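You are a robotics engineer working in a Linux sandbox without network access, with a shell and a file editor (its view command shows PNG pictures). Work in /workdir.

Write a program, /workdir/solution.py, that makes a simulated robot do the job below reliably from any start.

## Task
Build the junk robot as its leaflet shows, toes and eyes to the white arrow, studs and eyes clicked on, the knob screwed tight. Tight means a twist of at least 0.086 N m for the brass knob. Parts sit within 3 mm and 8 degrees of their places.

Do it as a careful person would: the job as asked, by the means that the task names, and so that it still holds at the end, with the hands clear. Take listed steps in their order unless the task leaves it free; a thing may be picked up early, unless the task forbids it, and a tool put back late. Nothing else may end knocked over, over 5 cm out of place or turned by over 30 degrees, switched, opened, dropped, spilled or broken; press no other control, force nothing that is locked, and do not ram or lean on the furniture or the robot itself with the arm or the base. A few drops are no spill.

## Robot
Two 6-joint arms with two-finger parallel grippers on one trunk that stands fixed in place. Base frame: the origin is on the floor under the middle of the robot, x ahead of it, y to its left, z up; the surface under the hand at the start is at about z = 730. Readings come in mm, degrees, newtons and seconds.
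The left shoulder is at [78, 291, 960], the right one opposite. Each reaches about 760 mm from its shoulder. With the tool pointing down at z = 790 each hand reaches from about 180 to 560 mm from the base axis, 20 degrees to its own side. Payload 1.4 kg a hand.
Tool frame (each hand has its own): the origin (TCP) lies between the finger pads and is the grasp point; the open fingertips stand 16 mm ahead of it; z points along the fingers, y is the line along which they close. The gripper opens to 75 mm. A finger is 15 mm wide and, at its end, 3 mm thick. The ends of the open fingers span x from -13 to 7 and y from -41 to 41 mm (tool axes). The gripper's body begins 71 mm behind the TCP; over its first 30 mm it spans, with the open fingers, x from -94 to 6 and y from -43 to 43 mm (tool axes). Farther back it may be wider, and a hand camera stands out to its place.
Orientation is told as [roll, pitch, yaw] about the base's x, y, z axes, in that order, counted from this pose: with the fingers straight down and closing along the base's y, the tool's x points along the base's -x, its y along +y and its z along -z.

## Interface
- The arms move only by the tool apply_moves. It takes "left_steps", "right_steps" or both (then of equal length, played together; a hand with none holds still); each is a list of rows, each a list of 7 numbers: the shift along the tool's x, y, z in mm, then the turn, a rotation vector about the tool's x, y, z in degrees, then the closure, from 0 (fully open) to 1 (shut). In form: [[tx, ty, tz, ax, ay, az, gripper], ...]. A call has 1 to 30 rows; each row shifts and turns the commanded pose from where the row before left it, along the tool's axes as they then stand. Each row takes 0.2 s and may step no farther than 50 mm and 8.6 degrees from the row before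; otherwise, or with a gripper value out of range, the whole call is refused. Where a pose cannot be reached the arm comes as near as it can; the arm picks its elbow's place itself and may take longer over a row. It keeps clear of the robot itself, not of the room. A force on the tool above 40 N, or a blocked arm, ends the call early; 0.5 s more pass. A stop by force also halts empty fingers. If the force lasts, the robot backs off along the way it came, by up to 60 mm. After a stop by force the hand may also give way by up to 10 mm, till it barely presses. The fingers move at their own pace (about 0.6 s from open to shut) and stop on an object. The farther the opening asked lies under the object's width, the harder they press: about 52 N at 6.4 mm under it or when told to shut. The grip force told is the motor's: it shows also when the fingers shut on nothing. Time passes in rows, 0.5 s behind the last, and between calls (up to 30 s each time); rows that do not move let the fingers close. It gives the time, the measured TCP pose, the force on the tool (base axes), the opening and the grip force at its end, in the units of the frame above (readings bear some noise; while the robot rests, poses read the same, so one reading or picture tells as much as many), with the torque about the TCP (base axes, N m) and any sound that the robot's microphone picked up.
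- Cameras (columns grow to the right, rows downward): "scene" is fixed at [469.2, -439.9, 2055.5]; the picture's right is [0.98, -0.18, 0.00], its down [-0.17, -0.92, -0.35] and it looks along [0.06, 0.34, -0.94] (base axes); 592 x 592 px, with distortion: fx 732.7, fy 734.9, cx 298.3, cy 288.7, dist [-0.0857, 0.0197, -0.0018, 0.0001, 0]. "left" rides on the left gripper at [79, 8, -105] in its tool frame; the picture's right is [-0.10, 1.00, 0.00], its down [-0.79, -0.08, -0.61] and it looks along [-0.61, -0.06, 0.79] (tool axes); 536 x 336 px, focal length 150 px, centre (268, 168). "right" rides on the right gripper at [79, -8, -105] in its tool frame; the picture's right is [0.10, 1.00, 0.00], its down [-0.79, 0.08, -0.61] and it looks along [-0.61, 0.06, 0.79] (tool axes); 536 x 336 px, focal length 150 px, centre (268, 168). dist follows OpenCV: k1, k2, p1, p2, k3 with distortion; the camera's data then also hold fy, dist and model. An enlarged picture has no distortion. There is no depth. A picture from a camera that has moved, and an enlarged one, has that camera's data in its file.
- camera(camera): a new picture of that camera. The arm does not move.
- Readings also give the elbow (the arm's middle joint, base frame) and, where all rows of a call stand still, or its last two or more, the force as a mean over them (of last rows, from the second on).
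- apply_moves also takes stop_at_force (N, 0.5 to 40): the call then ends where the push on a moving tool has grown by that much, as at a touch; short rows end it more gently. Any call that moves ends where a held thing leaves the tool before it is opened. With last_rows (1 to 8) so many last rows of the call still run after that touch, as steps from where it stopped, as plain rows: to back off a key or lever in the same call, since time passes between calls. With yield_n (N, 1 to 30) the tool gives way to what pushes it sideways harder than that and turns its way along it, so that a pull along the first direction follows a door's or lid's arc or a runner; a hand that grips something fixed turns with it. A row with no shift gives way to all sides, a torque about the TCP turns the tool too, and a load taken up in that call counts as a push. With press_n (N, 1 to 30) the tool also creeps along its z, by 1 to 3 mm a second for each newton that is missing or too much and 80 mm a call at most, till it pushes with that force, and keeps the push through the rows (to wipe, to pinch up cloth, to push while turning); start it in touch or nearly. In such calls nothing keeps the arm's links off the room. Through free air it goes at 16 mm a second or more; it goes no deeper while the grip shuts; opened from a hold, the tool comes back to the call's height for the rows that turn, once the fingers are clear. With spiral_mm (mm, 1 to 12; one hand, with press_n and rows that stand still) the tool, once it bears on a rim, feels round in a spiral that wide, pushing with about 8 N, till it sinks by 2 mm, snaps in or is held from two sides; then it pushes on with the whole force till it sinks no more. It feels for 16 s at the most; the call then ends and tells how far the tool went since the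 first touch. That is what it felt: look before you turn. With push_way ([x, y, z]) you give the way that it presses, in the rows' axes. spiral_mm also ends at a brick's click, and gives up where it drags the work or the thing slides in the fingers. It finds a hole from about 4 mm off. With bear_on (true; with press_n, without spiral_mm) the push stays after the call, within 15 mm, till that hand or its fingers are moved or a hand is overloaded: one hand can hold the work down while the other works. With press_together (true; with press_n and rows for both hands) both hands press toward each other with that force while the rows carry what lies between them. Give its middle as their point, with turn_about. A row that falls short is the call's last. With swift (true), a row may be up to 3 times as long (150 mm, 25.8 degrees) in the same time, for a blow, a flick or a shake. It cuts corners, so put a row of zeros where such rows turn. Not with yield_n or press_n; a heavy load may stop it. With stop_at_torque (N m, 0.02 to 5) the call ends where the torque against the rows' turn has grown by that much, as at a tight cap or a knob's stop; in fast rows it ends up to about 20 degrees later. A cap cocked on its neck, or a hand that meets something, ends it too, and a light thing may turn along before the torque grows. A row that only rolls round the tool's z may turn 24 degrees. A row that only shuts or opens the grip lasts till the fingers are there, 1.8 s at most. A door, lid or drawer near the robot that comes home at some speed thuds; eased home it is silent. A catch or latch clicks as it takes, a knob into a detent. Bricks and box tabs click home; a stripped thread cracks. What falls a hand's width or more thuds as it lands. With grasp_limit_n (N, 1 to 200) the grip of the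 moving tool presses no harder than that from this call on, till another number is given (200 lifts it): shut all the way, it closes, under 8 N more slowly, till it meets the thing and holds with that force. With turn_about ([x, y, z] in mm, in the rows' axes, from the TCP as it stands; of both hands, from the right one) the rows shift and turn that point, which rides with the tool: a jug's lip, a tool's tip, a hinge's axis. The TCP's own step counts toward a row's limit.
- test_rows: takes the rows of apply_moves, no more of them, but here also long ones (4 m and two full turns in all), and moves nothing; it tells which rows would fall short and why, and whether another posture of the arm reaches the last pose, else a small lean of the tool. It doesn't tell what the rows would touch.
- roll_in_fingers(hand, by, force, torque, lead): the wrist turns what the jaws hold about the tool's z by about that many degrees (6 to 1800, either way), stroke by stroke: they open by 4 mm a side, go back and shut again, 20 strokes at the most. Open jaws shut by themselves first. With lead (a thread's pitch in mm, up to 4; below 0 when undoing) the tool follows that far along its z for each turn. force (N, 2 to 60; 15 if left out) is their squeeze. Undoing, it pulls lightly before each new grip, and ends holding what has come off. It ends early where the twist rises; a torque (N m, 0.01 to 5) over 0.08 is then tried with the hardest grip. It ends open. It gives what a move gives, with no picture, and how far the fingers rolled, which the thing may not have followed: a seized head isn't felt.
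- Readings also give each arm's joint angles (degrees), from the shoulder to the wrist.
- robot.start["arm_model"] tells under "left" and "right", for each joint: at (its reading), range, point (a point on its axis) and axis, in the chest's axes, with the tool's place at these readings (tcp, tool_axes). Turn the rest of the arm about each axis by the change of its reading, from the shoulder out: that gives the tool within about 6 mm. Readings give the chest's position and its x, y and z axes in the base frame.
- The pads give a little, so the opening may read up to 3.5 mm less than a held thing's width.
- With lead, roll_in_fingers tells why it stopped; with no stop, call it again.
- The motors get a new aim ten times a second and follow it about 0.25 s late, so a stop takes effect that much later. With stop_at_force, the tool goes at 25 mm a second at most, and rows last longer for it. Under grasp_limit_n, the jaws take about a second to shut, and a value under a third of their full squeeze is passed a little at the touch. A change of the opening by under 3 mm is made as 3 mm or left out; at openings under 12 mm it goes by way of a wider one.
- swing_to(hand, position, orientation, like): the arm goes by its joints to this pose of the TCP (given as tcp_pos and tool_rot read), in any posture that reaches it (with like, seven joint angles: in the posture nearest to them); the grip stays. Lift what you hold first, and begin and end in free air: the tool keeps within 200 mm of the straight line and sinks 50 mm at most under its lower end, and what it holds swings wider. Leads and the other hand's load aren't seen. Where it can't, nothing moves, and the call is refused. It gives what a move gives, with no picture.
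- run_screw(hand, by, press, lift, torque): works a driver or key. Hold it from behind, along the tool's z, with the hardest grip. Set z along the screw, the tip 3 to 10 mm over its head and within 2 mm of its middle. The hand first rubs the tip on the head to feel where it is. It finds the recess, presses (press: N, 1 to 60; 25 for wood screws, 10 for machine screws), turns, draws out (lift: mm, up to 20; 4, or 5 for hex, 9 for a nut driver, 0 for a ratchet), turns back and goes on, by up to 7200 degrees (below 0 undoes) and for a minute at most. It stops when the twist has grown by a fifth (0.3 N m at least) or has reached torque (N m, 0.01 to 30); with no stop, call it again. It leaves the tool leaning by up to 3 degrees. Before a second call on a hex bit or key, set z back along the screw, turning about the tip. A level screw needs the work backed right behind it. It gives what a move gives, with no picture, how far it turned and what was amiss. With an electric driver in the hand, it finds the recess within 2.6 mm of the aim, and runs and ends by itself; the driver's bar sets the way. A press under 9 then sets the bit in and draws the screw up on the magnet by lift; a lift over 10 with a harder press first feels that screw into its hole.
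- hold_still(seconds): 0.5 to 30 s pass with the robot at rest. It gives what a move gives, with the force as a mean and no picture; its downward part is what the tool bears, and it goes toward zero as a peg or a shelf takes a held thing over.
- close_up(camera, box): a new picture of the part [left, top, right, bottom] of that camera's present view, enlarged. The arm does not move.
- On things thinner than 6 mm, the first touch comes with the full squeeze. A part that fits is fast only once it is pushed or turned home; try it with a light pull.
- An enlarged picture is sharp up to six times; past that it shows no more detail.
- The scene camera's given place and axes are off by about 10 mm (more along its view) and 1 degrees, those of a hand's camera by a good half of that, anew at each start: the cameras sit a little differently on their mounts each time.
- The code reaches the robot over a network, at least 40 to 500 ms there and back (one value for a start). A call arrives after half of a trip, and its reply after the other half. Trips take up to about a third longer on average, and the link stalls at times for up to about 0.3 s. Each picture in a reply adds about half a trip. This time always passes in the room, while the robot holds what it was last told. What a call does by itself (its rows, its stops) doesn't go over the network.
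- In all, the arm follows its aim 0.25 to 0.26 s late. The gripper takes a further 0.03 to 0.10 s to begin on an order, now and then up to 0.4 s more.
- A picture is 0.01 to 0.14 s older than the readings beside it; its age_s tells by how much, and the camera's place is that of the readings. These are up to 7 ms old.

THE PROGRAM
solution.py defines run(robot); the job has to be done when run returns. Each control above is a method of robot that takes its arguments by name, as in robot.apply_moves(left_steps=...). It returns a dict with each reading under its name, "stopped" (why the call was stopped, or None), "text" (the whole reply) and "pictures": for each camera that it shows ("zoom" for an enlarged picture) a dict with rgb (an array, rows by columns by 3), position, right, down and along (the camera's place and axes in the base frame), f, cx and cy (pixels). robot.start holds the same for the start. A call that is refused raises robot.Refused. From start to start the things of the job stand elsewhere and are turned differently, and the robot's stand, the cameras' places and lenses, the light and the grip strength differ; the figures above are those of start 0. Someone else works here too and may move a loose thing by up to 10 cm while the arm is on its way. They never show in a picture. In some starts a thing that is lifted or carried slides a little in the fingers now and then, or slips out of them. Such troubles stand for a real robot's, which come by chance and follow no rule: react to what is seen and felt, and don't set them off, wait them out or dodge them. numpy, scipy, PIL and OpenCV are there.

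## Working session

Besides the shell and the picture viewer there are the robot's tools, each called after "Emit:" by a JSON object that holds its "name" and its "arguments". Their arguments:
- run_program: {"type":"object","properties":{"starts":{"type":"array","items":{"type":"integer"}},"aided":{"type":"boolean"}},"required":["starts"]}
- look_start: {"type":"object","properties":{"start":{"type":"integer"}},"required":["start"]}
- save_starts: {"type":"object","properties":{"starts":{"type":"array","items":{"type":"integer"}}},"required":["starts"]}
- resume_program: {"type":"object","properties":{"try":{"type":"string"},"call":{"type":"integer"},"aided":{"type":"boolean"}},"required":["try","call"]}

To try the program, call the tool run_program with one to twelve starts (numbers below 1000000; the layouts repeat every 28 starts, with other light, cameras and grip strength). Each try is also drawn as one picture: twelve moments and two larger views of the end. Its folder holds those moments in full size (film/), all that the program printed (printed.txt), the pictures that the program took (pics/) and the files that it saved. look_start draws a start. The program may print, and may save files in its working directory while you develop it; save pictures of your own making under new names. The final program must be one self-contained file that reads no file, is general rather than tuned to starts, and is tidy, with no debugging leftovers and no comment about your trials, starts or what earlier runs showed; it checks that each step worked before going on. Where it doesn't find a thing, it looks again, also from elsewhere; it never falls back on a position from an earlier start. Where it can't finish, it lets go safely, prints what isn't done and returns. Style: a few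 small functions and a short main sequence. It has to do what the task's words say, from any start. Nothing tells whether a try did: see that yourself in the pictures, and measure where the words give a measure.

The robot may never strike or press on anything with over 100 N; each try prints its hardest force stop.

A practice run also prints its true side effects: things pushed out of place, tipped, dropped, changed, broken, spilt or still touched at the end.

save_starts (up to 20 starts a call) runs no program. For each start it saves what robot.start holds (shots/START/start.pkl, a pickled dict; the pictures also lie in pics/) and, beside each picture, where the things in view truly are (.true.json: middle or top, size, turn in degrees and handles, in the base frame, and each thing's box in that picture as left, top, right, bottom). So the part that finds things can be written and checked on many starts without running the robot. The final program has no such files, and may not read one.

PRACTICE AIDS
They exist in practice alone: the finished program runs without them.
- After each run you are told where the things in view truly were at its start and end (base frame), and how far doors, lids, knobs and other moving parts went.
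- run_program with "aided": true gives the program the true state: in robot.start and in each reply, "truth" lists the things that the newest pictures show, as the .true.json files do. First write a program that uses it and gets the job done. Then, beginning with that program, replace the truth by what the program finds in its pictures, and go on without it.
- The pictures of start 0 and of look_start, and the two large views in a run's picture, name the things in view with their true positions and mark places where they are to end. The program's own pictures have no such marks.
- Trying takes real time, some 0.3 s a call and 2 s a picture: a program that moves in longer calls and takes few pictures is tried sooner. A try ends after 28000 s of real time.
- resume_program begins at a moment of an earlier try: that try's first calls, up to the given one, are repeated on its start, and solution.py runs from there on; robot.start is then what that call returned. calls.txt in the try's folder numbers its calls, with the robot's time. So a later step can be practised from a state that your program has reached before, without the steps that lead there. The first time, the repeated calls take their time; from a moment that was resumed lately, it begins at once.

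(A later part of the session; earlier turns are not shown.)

```bash
cd /workdir/dev; cat src/9a_plan.py
```

```text
# ---------------------------------------------------------------- choosing grips

FRONT = rot(X * np.pi / 2)


class Seat:
    """Where a part belongs: on which host, at what pose there, and how far its peg stands out from that."""

    def __init__(self, kind, host, place, peg, R=EYE):
        self.kind, self.host, self.local, self.peg = kind, host, pose(R, place), peg
        self.level, self.part, self.fast, self.pressed, self.play = R[2, 2] < 0.5, None, False, False, 4.5 * DEG
        self.turns = [(pose(rot(Z * spin * DEG)) @ about(kind.centre, Y * flip), 0 if kind.plain else abs(spin) / 140)
                      for spin in range(-kind.swing, kind.swing + 1, 15) for flip in (0, np.pi)[:1 + kind.ends_alike]]

    def at(self, out=0.0):
        """The part's pose when it is so far out along the peg."""
        return self.host.T @ self.local @ shift(Z * out)

    def from_tip(self, part):
        """Where a part's hole is, seen from the tip of the peg."""
        return apply(inv(self.at(self.peg)), part.T[:3, 3])


class Grip:
    """One way for an arm to take a part: the tool's pose in the part's frame, and the width there."""

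    def __init__(self, arm, local, width):
        self.arm, self.local, self.width = arm, local, width


def tool_on(point, bearing, lean):
    """The tool's pose, in a part's frame, for taking it at a point."""
    R = rot(Z * (bearing + 90) * DEG) @ rot(-Y * lean * DEG) @ DOWN
    return pose(R, point - R @ [3 * -R[2, 0] - 0.5, 0, 11 if point[2] < 15 else 6])


@cache
def catalogue(kind):
    """All grips on a kind of part: tool poses, widths, and a number shared by those that differ only by its symmetry."""
    def closes_freely(T):
        return clearance(fingers(T, width + 1) + [Body(HAND, T)], part, 1) > 0 and clearance(fingers(T, width + 8), part, 3) > 2.2

    entries, part = [], [Body(kind, np.eye(4))]
    for point, width, bearings, *tilt in kind.grips:
        tilt = about(np.array(point), Y * sum(tilt) * DEG)
        for bearing in [0] if bearings is ALL_ROUND else np.r_[bearings, np.add(bearings, 180)]:
            for lean in np.arange(-180, 180, 7.5):
                tools = (tilt @ shift(Z * up) @ tool_on(point, bearing, lean) for up in np.arange(0, 4, 0.7))
                tool = next(filter(closes_freely, tools), None)
                spins = () if tool is None else np.arange(0, 360, 15) * DEG if bearings is ALL_ROUND else [0]
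                entries += [(pose(rot(Z * spin)) @ tool, width, len(entries) + n * (not kind.plain))
                            for n, spin in enumerate(spins)]
    return [np.array(column) for column in zip(*entries)]


class Chances:
    """What each grip of the catalogue costs each arm on a part that lies at T, leaving aside what is around it."""

    def __init__(self, cell, kind, T):
        self.arms, self.T, (self.tools, self.widths, _) = cell.arms, T, catalogue(kind)
        upward = T[2] @ self.tools
        i = np.flatnonzero((abs(upward[:, 1]) < 0.55) & (upward[:, 2] < -0.45))
        tools, spans = T @ self.tools[i], np.ones((len(i), 1, 3))
        spans[:, 0, 1] = self.widths[i] / 2 + 7
        tips = box((-7, 6), (-1, 1), (16,)) * spans @ tools[:, :3, :3].swapaxes(1, 2) + tools[:, None, :3, 3]
        self.lifts, self.costs = np.zeros(len(upward)), np.full((2, len(upward)), np.inf, np.float32)
        self.lifts[i] = lifts = (ground(cell, tips) + 1.8 - tips[..., 2]).max(1, initial=0)
        tools[:, 2, 3] += lifts
        for costs, arm in zip(self.costs, cell.arms):
            costs[i] = (0.7 * arm.strain(tools) + 0.3 * arm.strain(shift(Z * 25) @ tools)
                        + 1.2 * (1 + tools[:, 2, 2]) + abs(tools[:, 2, 1]) + np.where(lifts < 5, 0.1 * lifts, np.inf))
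        self.costs = (self.costs + 0.3 * (self.widths != self.widths[0])).ravel()

    def grip(self, n):
        side, n = divmod(n, len(self.tools))
        return Grip(self.arms[side], shift(self.T[2, :3] * self.lifts[n]) @ self.tools[n], self.widths[n])

    def ranked(self):
        return [(self.costs[n], self.grip(n)) for n in np.argsort(self.costs)[:np.isfinite(self.costs).sum()]]


def room(cell, grip, T, part, spare):
    """The clearance of an arm that has a part at T between its fingers, with spare mm of opening."""
    bodies = grip.arm.bodies(grip.arm.solve(T @ grip.local), grip.width + spare, False)
    return clearance(bodies, cell.obstacles(grip.arm, part), 9)


def crowding(cell, grip, T, part):
    """How unwelcome a grip is for what lies around it."""
    gaps = []
    for height in (0, 8, 25):
        gaps.append(room(cell, grip, shift(Z * height) @ T, part, 12))
        if gaps[-1] < len(gaps):
            return np.inf
    return 0.15 * (9 - gaps[1])


def seat_costs(arm, tools, seat):
    """What it costs an arm to seat a part with each of its turns and each of these grips, leaving aside what is around."""
    turns, extra = map(np.array, zip(*seat.turns))
    tip, tools = seat.at(seat.peg + 12), turns[:, None] @ tools
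    slant = np.arcsin(unit(tip[:3, 3] - arm.shoulder) @ tip[:3, 2])
    strains = arm.strain(tip @ tools.reshape(-1, 4, 4)).reshape(tools.shape[:2])
    return strains + 2 * (1 + tools[..., 2, 2]) ** 2 + 4 * slant ** 2 + extra[:, None] + norm(tools[..., :2, 3]) ** 2 / 1000


def mountings(cell, grip, part, seat):
    """The cheapest way to seat a part held so: cost, the part's turn on the seat, and how far out it is let go."""
    best, costs = (np.inf, None, None), seat_costs(grip.arm, grip.local, seat)[:, 0]
    fall = np.clip(seat.peg - 20, 0, 40)
    for n in np.argsort(costs):
        if costs[n] >= min(best[0], 5):
            break
        turn, reached, least = seat.turns[n][0], np.inf, np.inf
        for out in [*np.linspace(seat.peg + 12, 6, int(seat.peg / 15) + 2), 0]:
            T = seat.at(out) @ turn
            if leeway(grip.arm.solve(T @ grip.local)) < 0 or (gap := room(cell, grip, T, part, 6)) < (3 if out and fall else 0.5):
                break
            reached, least = out, min(least, gap) if out else least
        cost = costs[n] + (reached / 30 if fall else 3 * np.exp(-least / 2.5))
        if reached <= fall and cost < best[0]:
            best = cost, turn, reached
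    return best


def awkwardness(cell, part, T):
    """How bad a place is for a part: far from both shoulders, close to the trunk or close to other things."""
    body = Body(part.shape, T)
    far = min(norm((body.centre - arm.shoulder)[:2]) for arm in cell.arms)
    cramped = 30 - clearance([body], cell.resting(part), 30) + 0.4 * max(0, 150 - norm((body.centre - cell.stand.centre)[:2]))
    return max(far - 520, 0) / 30 + max(310 - body.centre[0], 0) / 20 + cramped / 15 + on_edge(cell, body)


def free_places(cell, part, rests=None, most=250):
    """Poses in which a part could be laid on the board, clear of the others; upright, unless other rests are given."""
    kind, places, others = part.shape, [], cell.resting(part)
    rests = rests or [EYE, DOWN][:1 + kind.ends_alike]
    for _ in range(10 * most):
        R = rot(Z * RANDOM.uniform(0, 2 * np.pi)) @ rests[RANDOM.integers(len(rests))]
        spot = apply(cell.board.T, [*RANDOM.uniform(-1, 1, 2) * (BOARD.pieces[0].half[:2] - min(kind.radius, 45) - 8), 0])
        T = pose(R, spot - R @ kind.centre * [1, 1, 0] - Z * (kind.corners @ R[2]).min())
        if norm((spot - cell.stand.centre)[:2]) > 110 and clearance([Body(kind, T)], others) > 14:
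            places.append(T)
        if len(places) == most:
            break
    return places


def cheapest_chain(steps, finish):
    """The cheapest (place, grip) pairs that lead from place 0 to a finish: take, lay down, take, and so on."""
    levels = [finish]
    for _ in range(2 * (len(steps) > 1)):
        levels.append((steps[1:] + (steps[1:] + levels[-1]).min(1)[:, None]).min(0) + 0.8)
    hops = np.argmin([(steps[0] + level).min() for level in levels])
    chain = [(0, np.argmin(steps[0] + levels[hops]))]
    for level in levels[:hops][::-1]:
        place = 1 + np.argmin(steps[1:, chain[-1][1]] + (steps[1:] + level).min(1))
        chain += [(place, chain[-1][1]), (place, np.argmin(steps[place] + level))]
    return chain


def way_to_seat(cell, part, seat, places):
    """The cost of bringing a part to its seat, the first grip, and where that lays it down (None: on the seat)."""
    chances, (tools, _, sorts) = [Chances(cell, part.shape, T) for T in [part.T] + places], catalogue(part.shape)
    steps, sorts = np.float32([c.costs for c in chances]), np.r_[sorts, sorts + len(sorts)]
    finish = np.float32([seat_costs(arm, tools, seat).min(0) for arm in cell.arms]).ravel()
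    best, checked = (9.0, None, None), set()

    def cost():
        return sum(steps[pair] for pair in chain) + 0.4 * (len(chain) - 1) + finish[last]

    for attempt in range(400):
        chain = cheapest_chain(steps, finish)
        last = chain[-1][1]
        if cost() > best[0] - 0.1 - 0.005 * attempt:
            break
        for place, n in set(chain) - checked:
            extra = crowding(cell, chances[place].grip(n), chances[place].T, part)
            steps[place, n] += extra
            steps[place] += min(extra, 0.1) * (place > 0)
        if sorts[last] not in checked:
            finish[sorts == sorts[last]] = mountings(cell, chances[chain[-1][0]].grip(last), part, seat)[0]
        checked |= {*chain, sorts[last]}
        if cost() < best[0]:
            best = cost(), chances[0].grip(chain[0][1]), chances[chain[1][0]].T if len(chain) > 1 else None
    return best


def way_to_right(cell, part):
    """The cost, the grip and the place for laying a toppled part down as upright as may be; from there it settles by itself."""
    kind, tilt = part.shape, part.shape.tilt(part.T)
    turns = [rot(axis * by * DEG) for axis in (Y, X)[:2 - kind.plain] for by in range(-180, 180, 15)]
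    places = free_places(cell, part, [R for R in turns if 55 * DEG < tilt - kind.tilt(R) < 125 * DEG] + [EYE] * int(tilt < 1), 700)
    here, there = Chances(cell, kind, part.T), [Chances(cell, kind, T) for T in places]
    costs = here.costs + [c.costs + 2.5 * kind.tilt(c.T) + awkwardness(cell, part, c.T) / 2 for c in there]
    at_start = cache(lambda n: crowding(cell, here.grip(n), part.T, part))
    for place, n in zip(*np.unravel_index(np.argsort(costs, axis=None)[:min(np.isfinite(costs).sum(), 20000)], costs.shape)):
        if at_start(n) < np.inf and crowding(cell, here.grip(n), shift(Z) @ places[place], part) < np.inf:
            return 3 + kind.tilt(places[place]), here.grip(n), places[place]
    return 9.0, None, None


def next_move(cell, seat):
    """Which part to take, by which grip (None: it has to be brought near first), and where to lay it for a new grip."""
    loose = [part for part in cell.loose(seat.kind) if part.sure]
    if not loose:
        raise Trouble(f"no {seat.kind.name} is in sight")
    plans = [(*way_to_seat(cell, part, seat, []), part) for part in loose]
    for part in loose * int(min(plan[0] - plan[3].regrips for plan in plans) > 2.2):
        plans.append((*way_to_seat(cell, part, seat, free_places(cell, part)), part))
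        if seat.kind.tilt(part.T) > 50 * DEG and min(plan[0] for plan in plans) > 4:
            plans.append((*way_to_right(cell, part), part))
    cost, grip, T, part = min(plans, key=lambda plan: (plan[0], awkwardness(cell, plan[3], plan[3].T)))
    log("  plan", cost)
    return part, grip, T


def way_aside(cell, part, holds, rests=None):
    """The best of these grips (with their costs) for laying a part down in easy reach, and where; or None twice."""
    places = np.array(free_places(cell, part, rests))
    bad = np.array([awkwardness(cell, part, T) + max(T[0, 3] + 60 - cell.stand.T[0, 3], 0) / 150 for T in places])
    bad += angle(places[:, :3, 0], cell.stand.T[:3, 0]) / 2 * (part.shape is HEAD)
    bad += 9 * (norm(places[:, :3, 3] - part.T[:3, 3]) < 80) * (not part.carrier)
    costs = np.array([cost + bad + grip.arm.strain(places @ grip.local) for cost, grip in holds])
    for n in np.argsort(costs, axis=None)[:min(np.isfinite(costs).sum(), 300)]:
        grip, T = holds[n // len(places)][1], places[n % len(places)]
        if crowding(cell, grip, shift(Z * 2 * bool(part.carrier)) @ T, part) < 0.8:
            return grip, T
    return None, None


def free_grips(cell, part, most):
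    """Some grips, with their costs, that take a part where it lies."""
    found = []
    for cost, grip in Chances(cell, part.shape, part.T).ranked():
        cost += crowding(cell, grip, part.T, part) if len(found) < most else np.inf
        found += [(cost, grip)] * int(cost < np.inf)
    return found


def good_pulls(cell, part):
    """Shifts that would slide a part to a better place, with their costs."""
    now, pulls, others = awkwardness(cell, part, part.T), [], cell.resting(part)
    gap, level = clearance([part], others, 3), ground(cell, apply(part.T, part.shape.corners)).max()
    for _ in range(500):
        pull = rot(Z * RANDOM.uniform(0, 2 * np.pi)) @ X * RANDOM.uniform(20, 130)
        way = [Body(part.shape, shift(step) @ part.T) for step in np.linspace(pull / 8, pull, 8)]
        levels = ground(cell, np.array([body.centre for body in way]))
        beyond = (abs(apply(inv(cell.board.T), way[-1].centre)[:2]) - BOARD.pieces[0].half[:2]).max()
        cost = awkwardness(cell, part, way[-1].T) + norm(pull) / 150 + (levels.min() < level)
        if cost < now - 0.1 and levels.max() <= level and beyond < 45:
            pulls.append((cost + 2 * (clearance(way, others, 3) < gap - 1), pull))
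    return pulls


def fingertips_at(arm, point, lean, roll):
    """A pose, drawn at random, in which the fingertips are at a point; they lean by so many degrees and roll by up to so many."""
    corners, (aside, share) = box((-6.5, 5.5), (0,), (16,)), RANDOM.uniform(-1, 1, 2)
    R = rot(Z * (heading(point - arm.shoulder) + 0.5 * aside)) @ rot(-Y * lean * DEG) @ DOWN @ rot(Z * share * roll * DEG)
    return pose(R, point - R @ corners[np.argmin(corners @ R[2])])


def tip_room(cell, arm, T, gap, part):
    """The clearance of an arm whose fingers are at T, apart from the part that they touch."""
    q = arm.solve(T)
    return clearance(arm.bodies(q, gap), cell.obstacles(arm, part), 10) if leeway(q) > DEG else 0


def rake_gap(part):
    return 0.4 * part.shape.grips[0][1]


def rakes(cell, part):
    """Ways, drawn at random, to hook the fingers' edges over a part's far rim: cost, arm, tool pose and the way they rake."""
    skin, gap = apply(part.T, part.shape.skin[:, :3]), rake_gap(part)
    for arm in cell.arms * 500:
        top = apply(part.T, part.shape.grips[RANDOM.integers(len(part.shape.grips))][0])
        top[2] = skin[norm((skin - top)[:, :2]) < 8, 2].max() - 1
        lean = np.interp(norm((top - arm.shoulder)[:2]), [380, 730], [0, 64]) + RANDOM.uniform(-10, 10)
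        T = fingertips_at(arm, top, lean, 75) @ shift(Z * RANDOM.uniform(4, 16))
        way, depth = unit(T[:3, 0] * [1, 1, 0]), top[2] - apply(T, [[6, s * gap / 2, 16] for s in (1, -1)])[:, 2].max()
        if depth < 0.5 or leeway(arm.solve(T)) < 0:
            continue
        behind = (shift(-way * by) @ T for by in np.arange(6, 60, 1.5))
        T = next((P for P in behind if clearance(fingers(P, gap), [part], 3) > 1.5), None)
        if T is not None and all(tip_room(cell, arm, shift(Z * up) @ T, gap, part) > 1 + up / 8 for up in (0, 22)):
            yield arm.strain(T) - min(depth, 6) / 4 + abs(T[2, 1]), arm, T, way


def best_drag(cell, part):
    """An arm, a tool pose and a shift by which the fingertips rake a part to a better place; or None."""
    starts = list(rakes(cell, part))
    trials = [(cost + extra + arm.strain(shift(pull) @ T) + 3 * angle(way, pull), arm, T, pull)
              for cost, pull in good_pulls(cell, part) for extra, arm, T, way in starts if angle(way, pull) < 25 * DEG]
    for _, arm, T, pull in sorted(trials, key=lambda t: t[0]):
        if all(tip_room(cell, arm, shift(step) @ T, rake_gap(part), part) > 0.5 for step in np.linspace(pull, pull / 6, 6)):
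            return arm, T, pull
    return None


def handy_grips(cell, kind):
    """The usual grips on a kind of part that can take it somewhere on the bare board."""
    spots = RANDOM.uniform(-1, 1, (150, 3)) * [220, 135, 0]
    chances = [Chances(cell, kind, cell.board.T @ pose(rot(Z * RANDOM.uniform(0, 2 * np.pi)), spot)) for spot in spots]
    costs, (_, widths, sorts), grips = np.array([c.costs for c in chances]), catalogue(kind), {}
    for n in np.argsort(costs.min(0))[:(costs.min(0) < 1.2).sum()]:
        place, sort = chances[costs[:, n].argmin()], (n // len(sorts), sorts[n % len(sorts)])
        grip = place.grip(n)
        if sort not in grips and grip.width == widths[0]:
            if clearance(grip.arm.hand(place.T @ grip.local, grip.width), cell.fixed, 1) >= 1:
                grips[sort] = grip
    return list(grips.values())


def best_turn(cell, seat):
    """By how much to turn the stand so that an arm works well at a seat."""
    stand, start, best = cell.stand, cell.stand.T, (np.inf, 0)
    grips, senses = handy_grips(cell, seat.kind), {-1, 0, 1}
    for turn in sorted(np.arange(-260, 270, 10) * DEG, key=abs):
        stand.T, bother = start @ pose(rot(Z * turn)), 0.4 * (turn != 0) + 0.25 * abs(turn)
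        if bother + 0.4 > best[0] or turn and len(free_grips(cell, stand, 2)) < 2:
            senses.discard(np.sign(turn))
        if np.sign(turn) in senses:
            grips.sort(key=lambda grip: seat_costs(grip.arm, grip.local, seat).min())
            costs = sorted(min(mountings(cell, grip, None, seat)[0], 4) for grip in grips[:12])
            best = min(best, (bother + np.mean(costs[:4]), turn))
    stand.T = start
    log("  best turn", best[0], best[1] / DEG)
    return best[1]


def free_turn(cell, grip, part, wanted):
    """How much of a wanted turn about its own axis a grip can give a part."""
    start, reached = part.T, 0
    for turn in np.linspace(0, wanted, int(abs(wanted) / (8 * DEG)) + 2):
        part.T = start @ pose(rot(Z * turn))
        if leeway(grip.arm.solve(part.T @ grip.local)) < 3 * DEG or room(cell, grip, part.T, part, 14) < 2.5:
            break
        reached = turn
    part.T = start
    return reached


def turning_grip(cell, part, wanted):
    """The grip that turns a part most of the wanted way, if there is any, and how far that is."""
    trials = [(cost + 3 * abs(wanted - turn) + norm(apply(grip.local, 6 * Z)[:2]) / 50, grip, turn)
              for cost, grip in Chances(cell, part.shape, part.T).ranked() if (turn := free_turn(cell, grip, part, wanted))]
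    return min(trials, key=lambda t: t[0], default=(0, None, 0))[1:]


def viewpoint(cell, arm, point, across, screens, work, steep=False):
    """The worth of the best posture for seeing a point square to a direction, from above if steep; and that posture."""
    spots, obstacles = point + 7 * np.vstack([EYE, -EYE, 0 * X]), cell.obstacles(arm) + work
    best = -np.inf, None
    for n in range(4000):
        if n > 300 and best[0] > 0.95 + 0.4 * steep * (2 * any(across) - 1) - n / 2500:
            break
        bearing = heading(point - arm.shoulder) + RANDOM.uniform(-1.2, 1.2)
        aside, distance = rot(Z * bearing) @ Y * RANDOM.uniform(-0.4, 0.4), RANDOM.uniform(150, 300 + 160 * (n > 600))
        q = aiming(arm, point + aside * distance, distance, bearing, *RANDOM.uniform([-10, 5], [95, 35]) * DEG) if n else arm.q
        if n > 200 and n % 3 == 0 and best[1] is not None:
            q = best[1] + RANDOM.normal(0, [4, 5, 5, 7, 9, 20]) * DEG
        camera = arm.tool(q) @ arm.mount
        if n and leeway(q) < 0 or min(arm.tool(q)[2, 3], camera[2, 3]) < BOARD_LEVEL + (65 if n else 55):
            continue
        sight = point - camera[:3, 3]
        worth = min(np.sin(angle(sight, across)), 0.85) + steep * min(-unit(sight)[2], 0.85) - norm(sight) / 400
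        worth -= 0.2 + 0.15 * arm.strain(arm.tool(q)) if n else 0
        if worth + 1 > best[0] and angle(sight, camera[:3, 2]) < 40 * DEG:
            worth += visible(camera[:3, 3], spots, screens + arm.bodies(q)).mean()
            if worth > best[0] and clearance(arm.bodies(q), obstacles, 20) >= (20 if n else 13):
                best = worth, q
    return best


def watch(cell, worker, postures, point):
    """Bring the other arm's camera to see, from another side, a point that an arm works at."""
    own = point - (worker.tool(postures[0]) @ worker.mount)[:3, 3]
    work, screens = [b for q in postures for b in worker.whole(q)], cell.resting() + worker.bodies(postures[0], laden=False)
    for _ in range(3):
        q = viewpoint(cell, cell.other(worker), point, own, screens, work)[1]
        if q is not None:
            with suppress(Blocked):
                return move(cell, cell.other(worker), q)
    raise Blocked("no place from which to watch")
```

```bash
cd /workdir/dev; cat src/9b_skill.py
```

```text
# ---------------------------------------------------------------- handling parts

SLIPS = [(), (-3, 0), (3, 0), (-7, 0), (7, 0), (0, -12), (0, 12), (0, -24), (0, 24)]


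def locate_hand(cell, arm, point):
    """Correct an arm's pose, and that of the work, on what its camera sees around a point."""
    view, marks = arm.camera.view(point, 130), [cell.board] + cell.resting()
    play = {part: doubt for part, doubt in ((cell.stand, flat(0.5, 1)), (cell.head, flat(0.01, 3))) if part in cell.built()}
    fit([view], marks, {arm.camera: spread(1.2, 0.3)} | play, cell.screens(), (8, 4, 3))
    arm.believe_camera()
    snap("hand", cell, [view], marks)
    notice_changes(cell, view)


def look_at(cell, point, radius, part=None, earlier=()):
    """A picture of a place by the hand that sees it best, from another side than an earlier one. Its camera is a copy."""
    loose, screens = not (part and part.carrier), cell.resting(part) + [cell.board]
    across = point - earlier[0].camera.T[:3, 3] if earlier else 0 * Z if loose else part.T[:3, 2]
    choices = [(*viewpoint(cell, arm, point, across, screens + other.bodies(), other.whole(), loose), arm)
               for arm, other in (cell.arms, cell.arms[::-1])]
    _, q, arm = max(choices, key=lambda c: c[0])
    if q is None:
        raise Blocked("a part lies where no hand can look at it")
    travel(cell, arm, q)
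    locate_hand(cell, arm, point)
    view = arm.camera.view(point, radius)
    view.camera = copy(view.camera)
    return view


def identify(cell, views, guess):
    """The score and the posed kind of part that best explain what two pictures show where a guess lies."""
    def refined(body):
        second = copy(views[1])
        second.camera = copy(second.camera)
        for doubt, reaches in ((1, (30, 10, 5)), (0.5, (8, 4, 3))):
            free = {body: doubt * spread(2, 120 / body.shape.radius), second.camera: doubt * spread(0.7, 0.1)}
            score = fit([views[0], second], [body], free, screens, reaches)[0]
        return score * (0.6 + 0.4 * colour_match([views[0], second], body, screens)), body

    screens = cell.resting() + [cell.board]
    alike = [k for k in dict.fromkeys(p.shape for p in cell.parts if not p.carrier) if 0.6 < k.radius / guess.shape.radius < 1.6]
    rivals = [body for _, body in proposals(cell, views[0], alike, screens)
              if overlap(body, guess) or body.shape is guess.shape and norm(body.centre - guess.centre) < 25]
    trials = [refined(body) for body in rivals + [copy(guess)]]
    for attempt in range(50):
        trials.sort(key=lambda t: -t[0])
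        if trials[0][0] > 0.7 - 0.006 * attempt:
            break
        body = copy(trials[RANDOM.integers(min(3, len(trials)))][1])
        flip = [0 * X, X, Y, Z][attempt % 4] * np.pi
        body.T = body.T @ about(body.shape.centre, flip) @ about(body.shape.centre, RANDOM.normal(0, 0.25, 3))
        trials.append(refined(body))
    log("  tried", attempt, [(b.shape.name[-4:], round(float(s), 2), int(angle(b.T[:3, 2], Z) / DEG)) for s, b in trials[:12:2]])
    return max(trials, key=lambda t: t[0])


def examine(cell, part):
    """Look at a part from two sides to settle how it lies, and whether it is what it was taken for."""
    guess, views = Body(part.shape, part.T), []
    for _ in range(2):
        part.T = guess.T
        views.append(look_at(cell, guess.centre, 1.3 * part.shape.radius + 14, part, views))
    part.T = None
    score, body = identify(cell, views, guess)
    log("examined", part.shape.name, score, body.centre, body.centre - guess.centre)
    snap("exam", cell, views, [body])
    if score < 0.28 or body.shape is not part.shape:
        cell.phantoms.append(guess)
    if score >= 0.28:
        turn_right_way(views, body, cell.resting())
        part = min((p for p in [part, *cell.parts] if p.shape is body.shape and not p.carrier), key=lambda p: (p.T is not None, p.sure))
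        part.T, part.sure = levelled(cell, body), True


def levelled(cell, body):
    """A body's pose, laid flat on the ground if it is nearly so."""
    up = body.T[:3, 2] * np.sign(body.T[2, 2])
    T = about(body.centre, np.cross(up, Z)) @ body.T
    points = apply(T, body.shape.corners)
    drop = (ground(cell, points) - points[:, 2]).max()
    return shift(Z * drop) @ T if angle(up, Z) < 3.5 * DEG and abs(drop) < 4 else body.T


def look_round(cell, wanted):
    """Bring what is known of the loose parts up to date, searching with the hands while a wanted kind is missing."""
    park(cell)
    view, cell.phantoms = survey(cell), []
    notice_changes(cell, view)
    spots = [[x, y, 0] for y in (-110, 70, -200) for x in (-240, -80, 80, 240)]
    for spot in apply(cell.board.T, spots + RANDOM.uniform(-30, 30, (12, 3)) * [1, 1, 0]):
        for _ in range(4):
            recognise(cell, view)
            for part in cell.loose():
                if part.T is not None and not part.sure:
                    with suppress(Blocked):
                        examine(cell, part)
        cell.changed = False
        if not any(p.T is None and p.shape in wanted for p in cell.parts):
            return
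        view = look_at(cell, spot, 110)


def measure(cell, arm, part, doubt):
    """Correct a resting part's pose, and the hand's own, on the hand's picture of it."""
    if part.T is None:
        raise Trouble(f"the {part.shape.name} has been moved")
    before, turn, bodies = part.T, doubt * min(50 / part.shape.radius, 2), [part]
    free = {part: flat(doubt, turn) if abs(part.T[2, 2]) > 0.9999 else spread(doubt, turn), arm.camera: spread(0.5, 0.15)}
    if part.carrier:
        free = {part: spread_in(part.T, [0.1, 0.1, 0.7], [0.1, 0.1, 0.01 if part.shape.plain else turn]),
                arm.camera: spread(1.2, 0.3)}
    if part.rides(cell.stand):
        bodies += cell.built(part)
    view = arm.camera.view(part.centre + 40 * Z * (part is cell.stand), part.shape.radius + 10 + 15 * (len(bodies) > 1))
    score = fit([view], bodies, free, cell.screens(), (int(doubt * min(14, 500 / part.shape.radius)) + 4, 6, 3))[0]
    arm.believe_camera()
    log("  sees", score, colour_match([view], part, cell.screens()), twist(before, part.T) / spread(1, 1))
    snap("see", cell, [view], bodies)
    if score < 0.26:
        part.T, part.sure = before, False
        raise Trouble(f"the {part.shape.name} does not lie as expected")
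    if part in cell.loose() and turn_right_way([view], part, cell.screens()):
        raise Trouble(f"the {part.shape.name} lies the other way round")


def reach_for(cell, grip, part):
    """Bring the open fingers round a part."""
    arm = grip.arm
    spare = next((s for s in (24, 18) if room(cell, grip, part.T, None, s + 4) > 1), 12)
    set_fingers(cell, arm, min(grip.width + spare, 75))
    travel(cell, arm, arm.solve(shift(Z * 25) @ part.T @ grip.local))
    locate_hand(cell, arm, part.centre)
    for height, doubt in ((7, 2.0), (0, 0.7)):
        measure(cell, arm, part, doubt)
        arm.go(shift(Z * height) @ part.T @ grip.local, 10, free=height > 0)
    arm.trim(part.T @ grip.local, [Z * 12], Z, 1.2, 0.9)


def pick(cell, grip, part):
    """Take hold of a part."""
    arm = grip.arm
    reach_for(cell, grip, part)
    arm.grip(0, grasp_limit_n=FIRM)
    log("  gap", arm.gap, grip.width, arm.force)
    if abs(arm.gap - grip.width) > 4.5:
        raise Trouble(f"the {part.shape.name} is not between the fingers")
    arm.held, arm.clicks = part, 0
    part.attach(arm.camera)
    part.T = shift(-arm.T[:3, 1] * (arm.hold @ grip.local)[1, 3]) @ part.T


def check_hold(cell, arm):
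    """Measure how the part sits in the fingers."""
    def attempt(slip):
        part.T, doubt = slipped(arm, *slip), 2 if slip else 1
        score = fit([view], [part], {part: slipping(arm, doubt)}, cell.screens(), (20 * doubt, 8 * doubt, 6, 3))[0]
        return score - norm(np.array(slip)) / 400

    part, before = arm.held, arm.held.local
    view = arm.camera.view(part.centre, part.shape.radius + 10)
    score = keep_best([part], attempt, SLIPS, 0.5)
    log("  hold", score, twist(arm.mount @ before, arm.hold) / spread(1, 1))
    snap("hold", cell, [view], [part])
    if score < 0.25 or arm.gap < 2:
        part.local = before
        raise Trouble(f"the {part.shape.name} has slipped")


def slipped(arm, depth=0, swing=0):
    """The held part's pose had it moved as the hand's own camera hardly shows: along its sight, or round between the pads."""
    T = about(apply(arm.T, 11 * Z), arm.T[:3, 1] * swing * DEG) @ arm.held.T
    return shift(depth * unit(T[:3, 3] - arm.camera.T[:3, 3])) @ T


def slipping(arm, doubt):
    """The spread of a held part's pose: between the pads it slides and swings more easily than across them."""
    return spread_in(arm.T, [1.5, 0.7, 1.5], np.array([2, 3, 2]) * min(1, 40 / arm.held.shape.radius)) * doubt ** 2


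def lift(cell, grip, part):
    log("take", part.shape.name, grip.arm.side, "lean", angle(grip.local[:3, 2], -Z) / DEG * np.sign(-grip.local[2, 0]), part.centre)
    pick(cell, grip, part)
    grip.arm.go(shift(Z * 25) @ grip.arm.T, 12)
    check_hold(cell, grip.arm)
    grip.local = inv(grip.arm.hold)


def let_go(cell, arm, carrier=None):
    """Open the fingers as far as there is room."""
    part, gap = arm.held, arm.gap
    part.attach(carrier)
    arm.held = None
    if part is cell.stand:
        part.T = pose(rot(Z * heading(part.T[:, 0])), [*part.T[:2, 3], cell.board.T[2, 3]])
    arm.grip(next((gap + s for s in (18, 12) if clearance(fingers(arm.T, gap + s + 3), cell.resting(part)) > 0), gap + 8))


def withdraw(cell, arm):
    """Draw a hand back into the open."""
    way = escape(arm, arm.q, cell.obstacles(arm) + cell.other(arm).whole())[1:]
    if way:
        arm.glide(way, 10)


def lay_down(cell, arm, T):
    part = arm.held
    travel(cell, arm, arm.solve(shift(Z * 18) @ T @ inv(arm.hold)))
    locate_hand(cell, arm, part.centre)
    with suppress(Trouble):
        check_hold(cell, arm)
    arm.go(shift(-Z) @ T @ inv(arm.hold), 7, free=False)
    log("  laid", twist(T, part.T) / spread(1, 1), arm.force)
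    let_go(cell, arm)
    part.T, part.regrips = shift((part.centre - apply(T, part.shape.centre)) * [1, 1, 0]) @ T, part.regrips + 1
    withdraw(cell, arm)
    if abs(T[2, 2]) > 0.9999:
        measure(cell, arm, part, 2.0)
    else:
        part.sure, cell.changed = False, True


def hover(cell, arm, part, T, gap):
    """Bring the fingertips to just over a pose in which they are at a part. Returns that pose, newly measured."""
    set_fingers(cell, arm, gap)
    travel(cell, arm, arm.solve(shift(Z * 22) @ T))
    before = part.centre
    locate_hand(cell, arm, part.centre)
    measure(cell, arm, part, 2.0)
    T = shift(part.centre - before) @ T
    arm.go(shift(Z * 9) @ T, 8)
    if part.carrier:
        with suppress(Trouble):
            measure(cell, arm, part, 1.0)
    arm.trim(shift(Z * 9) @ T, [Z * 16], Z, 1.2, 6)
    return T


def drag(cell, part, arm, start, pull):
    """Rake a part along with the fingertips, then look where it has got to."""
    log("drag", part.shape.name, arm.side, start[:3, 3], pull, arm.solve(start) / DEG)
    start = shift(Z * -10) @ hover(cell, arm, part, start, rake_gap(part))
    arm.go(start, 8, free=False)
    arm.glide([arm.solve(shift(step) @ start) for step in np.linspace(0, pull, 6)], 8, False)
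    arm.go(shift(Z * 45) @ arm.T, 12)
    part.T = None
    look_round(cell, [part.shape])


def move_aside(cell, part):
    """Pick a part up and lay it down in easy reach, upright or else as it lies. Returns whether that can be done."""
    holds = free_grips(cell, part, 12)
    for rests in (None, [part.T[:3, :3]]) if holds else ():
        grip, place = way_aside(cell, part, holds, rests)
        if grip:
            lift(cell, grip, part)
            lay_down(cell, grip.arm, place)
            return True
    return False


def bring_near(cell, part):
    """Do one thing that makes a part easier to take: move it, drag it, or clear a neighbour away."""
    if part.regrips < 6 and move_aside(cell, part):
        return
    if way := best_drag(cell, part):
        return drag(cell, part, *way)
    neighbours = sorted(cell.loose(), key=lambda p: norm(p.centre - part.centre) - p.shape.radius)
    if not any(move_aside(cell, p) for p in neighbours[:4] if p is not part and p.sure and p.regrips < 3):
        raise Trouble(f"the {part.shape.name} is out of reach")


def gather(cell):
    """Bring near those parts that would be out of reach behind the finished robot."""
    for _ in range(10):
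        cell.fixed.append(Body(TOWER, cell.stand.T))
        hidden = [p for p in cell.loose() if p is not cell.tin and p.sure and len(free_grips(cell, p, 2)) < 2]
        cell.fixed.pop()
        if not hidden:
            return
        bring_near(cell, min(hidden, key=lambda p: (not free_grips(cell, p, 1), awkwardness(cell, p, p.T))))


def turn_stand(cell, wanted):
    """Slide the stand round on the spot, by the lid of the tin."""
    stand = cell.stand
    for _ in range(6):
        grip, turn = turning_grip(cell, stand, wanted) if abs(wanted) > 7 * DEG else (None, 0)
        if grip is None:
            return
        log("turn stand", grip.arm.side, turn / DEG, wanted / DEG)
        pick(cell, grip, stand)
        arm, start = grip.arm, stand.T
        arm.circle(start[:3, 3], turn, 12)
        let_go(cell, arm)
        measure(cell, arm, stand, 2.5)
        withdraw(cell, arm)
        wanted -= turn + wrap(heading(stand.T[:, 0]) - heading(start[:, 0]) - turn)
    raise Trouble("the stand does not turn")
```

```bash
cd /workdir/dev; cat src/9c_seat.py
```

```text
# ---------------------------------------------------------------- putting parts on

def look_at_work(cell, arm, seat):
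    """Measure, with both hands' cameras, how the held part stands to its peg. Returns whether both pictures bear that out."""
    def attempt(variant):
        lost, slip = variant
        for view in views * lost:
            fit([view], bodies[1:], {view.camera: spread(3.5, 0.3)}, cell.screens(), (70, 24, 8, 4))
        if slip:
            part.T = slipped(arm, *slip)
            fit(views, [part], {part: slipping(arm, 1.3)}, cell.screens(), (24, 10, 5))
        fit(views, bodies, free, cell.screens(), (10, 5, 3, 3))
        matches = [agreement(view, body, cell.screens()) for view in views for body in bodies[:2]]
        return 0.6 * min(matches) + 0.4 * np.mean(matches) - 0.02 * bool(slip) - 0.05 * lost

    part, watcher = arm.held, cell.other(arm)
    views = [a.camera.view(part.T[:3, 3], 55 if part.shape is TIN else 34) for a in (arm, watcher)]
    bodies = [part, seat.host] + cell.built(seat.host)
    if fit(views[:1], [part], {part: slipping(arm, 0.4)}, cell.screens(), (12, 5, 3))[0] < 0.3:
        check_hold(cell, arm)
    swivel = {cell.head: flat(0.01, 8)} if seat.host is cell.head else {}
    fit(views, bodies, {arm.camera: spread(0.8, 0.25)} | swivel, cell.screens(), (35, 12, 6) if swivel else (20, 6))
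    free = {part: spread(0.5, 0.4 if part.shape is TIN else 1), arm.camera: spread(0.5, 0.1),
            watcher.camera: spread(0.8, 0.1), cell.head if swivel else cell.stand: flat(0.01, 0.7)}
    score = keep_best(list(free), attempt, [(lost, slip) for slip in SLIPS for lost in (0, 1)], 0.44)
    arm.believe_camera()
    log("  work", score, seat.from_tip(part), np.cross(seat.at()[:3, 2], part.T[:3, 2]) / DEG, arm.force)
    snap("work", cell, views, bodies)
    return score > 0.33


def squared(part, seat, out):
    """The pose on the seat's axis that is nearest to how the part is turned now."""
    T = seat.at(out)
    return T @ pose(rot(Z * heading((inv(T) @ part.T)[:, 0]))) if part.shape.swing else T


def bring(cell, grip, seat):
    """Carry the held part to just off the tip of its peg. Returns how far out it is to be let go."""
    arm, part = grip.arm, grip.arm.held
    cost, turn, release = mountings(cell, grip, part, seat)
    log("  mounting", cost, release)
    if turn is None:
        raise Trouble(f"the {part.shape.name} cannot be seated as it is held")
    postures = [arm.solve(seat.at(out) @ turn @ grip.local) for out in (seat.peg + 12, release)]
    if turn[2, 2] < 0:
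        part.T = part.shape.flipped(part.T, Y)
    tip = seat.at(seat.peg)[:3, 3]
    with suppress(Blocked):
        watch(cell, arm, postures, tip)
    travel(cell, arm, postures[0])
    watch(cell, arm, postures, tip)
    check_hold(cell, arm)
    for a in (cell.other(arm), arm):
        locate_hand(cell, a, tip)
    return release


def line_up(cell, arm, seat):
    """Trim the wrist until a stroke of one joint takes the held part onto the peg. Returns that stroke for a mm."""
    part = arm.held
    holes = [-19 * X, 19 * X] if part.shape is TIN else [0 * X]
    for n in range(7):
        seen = look_at_work(cell, arm, seat)
        at, before, axis = seat.from_tip(part), arm.q, seat.at()[:3, 2]
        stroke, way = arm.stroke(arm.q, arm.hold[:3, 3], -axis)
        if n < 3 and (norm(at[:2]) > 9 or at[2] > 20 or angle(axis, part.T[:3, 2]) > 2.5 * DEG):
            arm.go(shift(-13 * way) @ squared(part, seat, seat.peg) @ inv(arm.hold), 8)
            continue
        goal = arm.solve(squared(part, seat, seat.peg - 0.5) @ inv(arm.hold)) - stroke * max(at[2], 6)
        arm.trim(arm.tool(goal), apply(arm.hold, holes), way, 0.35 + 0.2 * (n > 0), 4)
        if arm.q is before or n > 2 and not seen:
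            break
    if not seen:
        raise Trouble(f"the {seat.kind.name} and its peg do not show as expected")
    return stroke


def on_peg(seat, at):
    return -at[2] > {KNOB: 2, STUD: 2.5, EYEBALL: 4.1}.get(seat.kind, 3.5) and norm(at[:2]) < 3.5 - at[2] / 15


def coax(arm, seat):
    """Push the held part gently onto its peg, wiggling it; an eye toward the rod, so that the head does not turn."""
    way = unit(seat.at(2)[:3, 3] - apply(seat.host.T, Z * seat.local[2, 3])) if seat.level else Z
    arm.push(-way * (2.8 if seat.level else 5), arm.hold[:3, 3], 1.4 if seat.level else 2.5)


def ease_off(cell, arm, seat, stroke, rest):
    """Draw the hand back while the other's camera has the host pushed off its rest; rocking back would shake the part off."""
    for _ in range(4):
        lean = (apply(cell.other(arm).camera.T, rest) - seat.host.centre) @ seat.at()[:3, 2]
        log("  lean", lean)
        if lean < 1.2 or not on_peg(seat, seat.from_tip(arm.held)):
            return
        arm.glide([arm.q - stroke * min(lean, 2.5)], 3, False)
        look_at_work(cell, arm, seat)


def thread(cell, arm, seat):
    """Start the held part onto its peg: by strokes of one joint, and by coaxing where it sticks."""
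    for _ in range(4):
        stroke, at = line_up(cell, arm, seat), seat.from_tip(arm.held)
        rest = apply(inv(cell.other(arm).camera.T), seat.host.centre)
        for n in range(5):
            if n < 2 or at[2] > 1.5:
                arm.glide([arm.q + stroke * (at[2] + min(seat.peg - 1.5, 8) + n / 2)], 4, False)
            else:
                coax(arm, seat)
            look_at_work(cell, arm, seat)
            before, at = at, seat.from_tip(arm.held)
            if on_peg(seat, at) and seat.kind is EYEBALL:
                ease_off(cell, arm, seat, stroke, rest)
                at, rest = seat.from_tip(arm.held), apply(inv(cell.other(arm).camera.T), seat.host.centre)
            if on_peg(seat, at):
                return
            if norm(at[:2]) > 1.6 + abs(at[2]) / 5 or n > 1 and at[2] > before[2] - 0.4:
                break
        arm.glide([arm.q - stroke * (14 - at[2])], 6, False)
    raise Trouble(f"the {seat.kind.name} does not go onto its peg")


def askew(seat, part):
    """By how much a part on a seat has to be turned to face the front."""
    return heading((inv(part.T) @ seat.at())[:, 0])


def slide(cell, arm, seat, release):
    """Move the held part along its peg until it is about so far out, coaxing it where it sticks."""
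    part, most = arm.held, 20
    wanted = release - seat.peg + (8 if seat.kind is KNOB else 1 if seat.level else 5)
    for beyond in (3, 4, 7, 7, 10):
        at = seat.from_tip(part)
        if at[2] < wanted or not on_peg(seat, at):
            break
        step = min(at[2] - wanted + beyond, most)
        arm.go(squared(part, seat, seat.peg + at[2] - step) @ inv(arm.hold), 6, free=False)
        look_at_work(cell, arm, seat)
        most = 99 if at[2] - seat.from_tip(part)[2] > 0.6 * step else 20
        if most == 20 and seat.from_tip(part)[2] > wanted + 3 and not seat.level:
            coax(arm, seat)
            look_at_work(cell, arm, seat)
    if seat.kind in (SHOE, HEAD):
        if abs(askew(seat, part)) > 3 * DEG:
            arm.circle(part.T[:3, 3], askew(seat, part), 8)
        arm.trim(seat.at() @ inv(arm.hold), apply(arm.hold, [20 * X, -20 * X]), Z, 0.9, 100)


def drive_home(cell, arm, seat, release):
    """Work the held part down its peg as its kind needs it."""
    with suppress(Trouble):
        if seat.kind not in (STUD, EYEBALL):
            slide(cell, arm, seat, release)
        for force, wiggle in ((24, 0), (33, 2)):
            if seat.kind is STUD and not arm.clicks:
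                arm.push(-Z * force, arm.hold[:3, 3], wiggle)


def leave(cell, arm, seat):
    """Let go of the held part on its peg."""
    seat.part, seat.fast = arm.held, seat.kind in (STUD, EYEBALL) and arm.clicks > 0
    out = np.clip(seat.peg + seat.from_tip(arm.held)[2], 0, seat.peg if seat.level or seat.kind is KNOB else 1.5)
    let_go(cell, arm, seat.host)
    withdraw(cell, arm)
    seat.part.T = squared(seat.part, seat, out) if seat.kind.plain else seat.at(out)


def press(cell, seat):
    """Click a stud home under the fingertips."""
    def cost(arm, T):
        poses = shift(Z * 22) @ T, T
        return arm.strain(np.array(poses)).mean() + (1 + T[2, 2]) + max(4 * np.exp(-tip_room(cell, arm, P, 4, stud) / 3) for P in poses)

    stud = seat.part
    trials = [(arm, fingertips_at(arm, apply(stud.T, 11 * Z), RANDOM.uniform(0, 60), 40)) for arm in cell.arms * 150]
    arm, T = min(trials, key=lambda t: cost(*t))
    if cost(arm, T) > 4:
        raise Trouble("no hand can press the stud")
    T, arm.clicks = hover(cell, arm, stud, shift(T[:3, 2] * [-3, -3, 0]) @ T, 4), 0
    arm.go(shift(-4 * Z) @ T, 5, free=False)
    for force in (24, 31, 36):
        if not arm.clicks:
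            arm.push(-Z * force, Z * 16)
    seat.fast, seat.pressed = arm.clicks > 0, True
    log("  pressed", arm.clicks, apply(inv(stud.T), apply(arm.T, Z * 16)))
    snap("press", cell, [arm.camera.view(stud.centre, 40)], [stud])
    arm.go(shift(Z * 22) @ T, 8)


def pinch(cell, seat):
    """Click an eye home by squeezing it and the head between the fingers."""
    head, middle = cell.head, apply(seat.local, -12 * Z)
    grips = [Grip(arm, tool_on(middle, bearing, lean), 49) for arm in cell.arms for bearing in (90, 270) for lean in range(-90, 91, 5)]
    costs = [grip.arm.strain(shift(Z * 25) @ head.T @ grip.local) for grip in grips]
    costs = [cost + (crowding(cell, grip, head.T, head) if cost < np.inf else 0) for cost, grip in zip(costs, grips)]
    if min(costs) == np.inf:
        raise Trouble("no hand can pinch the eye")
    grip = grips[np.argmin(costs)]
    reach_for(cell, grip, head)
    grip.arm.clicks = 0
    grip.arm.grip(0, grasp_limit_n=FIRM)
    log("  pinch", grip.arm.side, min(costs), grip.arm.gap)
    seat.fast, seat.pressed = grip.arm.clicks > 0, abs(grip.arm.gap - 45.3) < 0.9
    grip.arm.grip(66)
    withdraw(cell, grip.arm)


def twirl(cell, grip, knob, turn, squeeze, pace):
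    """Give the knob one stroke; the squeeze limits the twist, as the pads slip. Returns the twist read at its end."""
    arm = grip.arm
    arm.trim(knob.T @ grip.local, [Z * 12], Z, 2, 2.5)
    arm.grip(0, grasp_limit_n=squeeze)
    torque = arm.circle(knob.T[:3, 3], turn, pace, -1.3 * turn)[arm.side + "_moment"][2]
    arm.grip(grip.width + 16)
    done = heading((inv(knob.T) @ arm.T @ inv(grip.local))[:, 0])
    log("  stroke", squeeze, done / DEG, torque)
    arm.glide([arm.solve(knob.T @ pose(rot(Z * t)) @ grip.local) for t in np.linspace(done, 0, 6)[1:]], 38)
    measure(cell, arm, knob, 1.0)
    return torque


def screw(cell, seat):
    """Run the knob down in a light grip until it sinks no more, then tighten it in short firm strokes."""
    knob, outs, light, firm = seat.part, [np.inf] * 3, [], []
    grip, turn = turning_grip(cell, knob, -130 * DEG)
    if grip is None:
        raise Trouble("no grip turns the knob")
    reach_for(cell, grip, knob)
    while len(outs) < 6 or outs[-1] < outs[-3] + turn / 20:
        light.append(twirl(cell, grip, knob, turn, 8, 32))
        outs.append(seat.peg + seat.from_tip(knob)[2])
        log("  out", outs[-1])
    for squeeze in range(28, 44, 2):
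        if not seat.fast and outs[-1] < 3:
            firm.append(twirl(cell, grip, knob, max(turn, -30 * DEG), squeeze, 10) - min(np.median(light), 0.03))
            locate_hand(cell, grip.arm, cell.tin.centre)
            measure(cell, grip.arm, knob, 1.0)
            seat.fast = len(firm) > 1 and min(firm[-2:]) > TIGHT and np.mean(firm[-2:]) > 1.35 * TIGHT
    withdraw(cell, grip.arm)


def put_on(cell, grip, seat):
    """Take the held part onto its peg and leave it there."""
    arm, release = grip.arm, bring(cell, grip, seat)
    thread(cell, arm, seat)
    drive_home(cell, arm, seat, release)
    at = seat.from_tip(arm.held)
    if seat.kind is not STUD and not arm.clicks and not on_peg(seat, at * [0.6, 0.6, 1] - 1.5 * Z):
        arm.go(shift(seat.at()[:3, 2] * (14 - at[2])) @ arm.T, 6, free=False)
        raise Trouble(f"the {seat.kind.name} has come off its peg")
    leave(cell, arm, seat)


def misfit(cell, seat):
    """Look at the part on a seat: how far out along the peg it is, and by how much it is turned."""
    def attempt(start):
        body.T = seat.at(start[0]) @ pose(rot(Z * start[1] * DEG))
        free = {body: spread_in(body.T, [0.3, 0.3, 1.5], [1, 1, 6])} | {view.camera: spread(0.2, 0.03) for view in views}
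        return fit(views, [body] + built, free, reaches=(18, 6, 3))[0] * np.sqrt(colour_match(views, body, built))

    part, body, built = seat.part, Body(seat.kind, None), cell.built(seat.part)
    spins = [0] if seat.kind.plain or seat.kind is TIN else [0, -15, 15, -35, 35]
    for outs in [[0]] + [np.arange(0, seat.peg + 2, 4)] * 2:
        middle, views = apply(seat.at(np.mean(outs)), part.shape.centre), []
        for _ in range(2):
            views.append(look_at(cell, middle, part.shape.radius + 18 + max(outs) / 2, part, views))
        for view in views:
            keep_best([view.camera], lambda doubt: fit([view], built, {view.camera: doubt * spread(0.6, 0.15)}, [part],
                                                       (10 * doubt, 6, 3)).sum() - doubt / 50, (1, 3))
        starts = [(out, spin) for out in outs for spin in spins] + [(0, spin) for spin in range(55, 320, 20) if len(spins) > 1]
        score = keep_best([body] + [view.camera for view in views], attempt, starts, 0.55)
        off = inv(seat.at()) @ body.T
        log("  seat", score, off[:3, 3], rotvec(off[:3, :3]) / DEG)
        snap("seat", cell, views, [body] + built)
        if score > 0.33:
            part.T = seat.at(off[2, 3] * (seat.level or off[2, 3] > HOME)) @ pose(rot(Z * heading(off[:, 0]) * (part is not cell.tin)))
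            return off[2, 3], 0 if part.shape.plain else heading(off[:, 0])
    search_for(cell, seat)
    raise Trouble(f"the {seat.kind.name} does not show on its peg")


def search_for(cell, seat):
    """Free a seat if its part is found to lie elsewhere."""
    part, local, known = seat.part, seat.part.local, len(cell.loose(seat.kind))
    part.carrier = part.local = None
    try:
        look_round(cell, [seat.kind])
    finally:
        if part.T is not None and part.sure and len(cell.loose(seat.kind)) > known:
            seat.part, seat.pressed = None, False
        else:
            part.carrier, part.local = seat.host, local


def adjust(cell, seat):
    """Take hold of a part on its peg again and move it home."""
    part = seat.part
    if seat.kind in (SHOE, HEAD) and abs(askew(seat, part)) > 8 * DEG:
        grip = turning_grip(cell, part, askew(seat, part))[0]
    else:
        grip = min(free_grips(cell, part, 6), key=lambda g: g[0], default=(0, None))[1]
    seat.play = min(seat.play + DEG, 6.5 * DEG)
    if grip:
        pick(cell, grip, part)
        drive_home(cell, grip.arm, seat, 0)
        leave(cell, grip.arm, seat)


def fetch(cell, seat):
    """Get a part for a seat into a hand, so held that it can be put on."""
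    for _ in range(8):
        if cell.changed:
            look_round(cell, [seat.kind])
        part, grip, place = next_move(cell, seat)
        if grip is None:
            bring_near(cell, part)
            continue
        lift(cell, grip, part)
        if place is None:
            return grip
        lay_down(cell, grip.arm, place)
    raise Trouble(f"no way to take the {seat.kind.name}")


def prepare(cell, seat):
    """Arrange the work for a seat. The stand is turned for the eyes early, as the head covers the lid that turns it."""
    if seat.kind is TIN:
        gather(cell)
    elif seat.kind in (STUD, COG, LIMB):
        turn_stand(cell, best_turn(cell, seat))
    elif seat.kind is COLLAR:
        turn_stand(cell, best_turn(cell, Seat(EYEBALL, cell.tin, (0, -18, 105), 7, FRONT)))


def mount(cell, seat):
    """Bring a part onto a seat and see to it that it is home."""
    finish = {STUD: press, EYEBALL: pinch, KNOB: screw}.get(seat.kind, adjust)
    if cell.changed:
        look_round(cell, [seat.kind])
    if not seat.part:
        prepare(cell, seat)
        put_on(cell, fetch(cell, seat), seat)
        if finish is not adjust and not seat.fast:
            finish(cell, seat)
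    for _ in range(4):
        if seat.fast:
            seat.part.T = squared(seat.part, seat, 0)
            return
        out, turn = misfit(cell, seat)
        if out < HOME and abs(turn) < seat.play if finish is adjust else seat.pressed and out < 0.7:
            return
        finish(cell, seat)
        if seat.kind is HEAD:
            cell.seats[-1].fast = False
    raise Trouble(f"the {seat.kind.name} is not home")


def set_down(cell, arm):
    """Lay the held part on the board: as it should lie or, failing that, as it is held."""
    holds = [(0, Grip(arm, inv(arm.hold), arm.gap))]
    for rests in (None, [DOWN @ arm.hold[:3, :3]]):
        grip, place = way_aside(cell, arm.held, holds, rests)
        if grip:
            return lay_down(cell, arm, place)
    raise Trouble(f"no free place for the {arm.held.shape.name}")


def free_hands(cell):
    """Let go safely of whatever the hands still hold."""
    for arm in cell.arms:
        if arm.opening == 0:
            arm.grip(0)
            if arm.held not in (None, cell.stand) and arm.gap < 2:
                arm.held.carrier = arm.held.local = arm.held = None
            if arm.held is cell.stand:
                let_go(cell, arm)
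            elif arm.held:
                set_down(cell, arm)
            else:
                arm.grip(arm.gap + 14)
```

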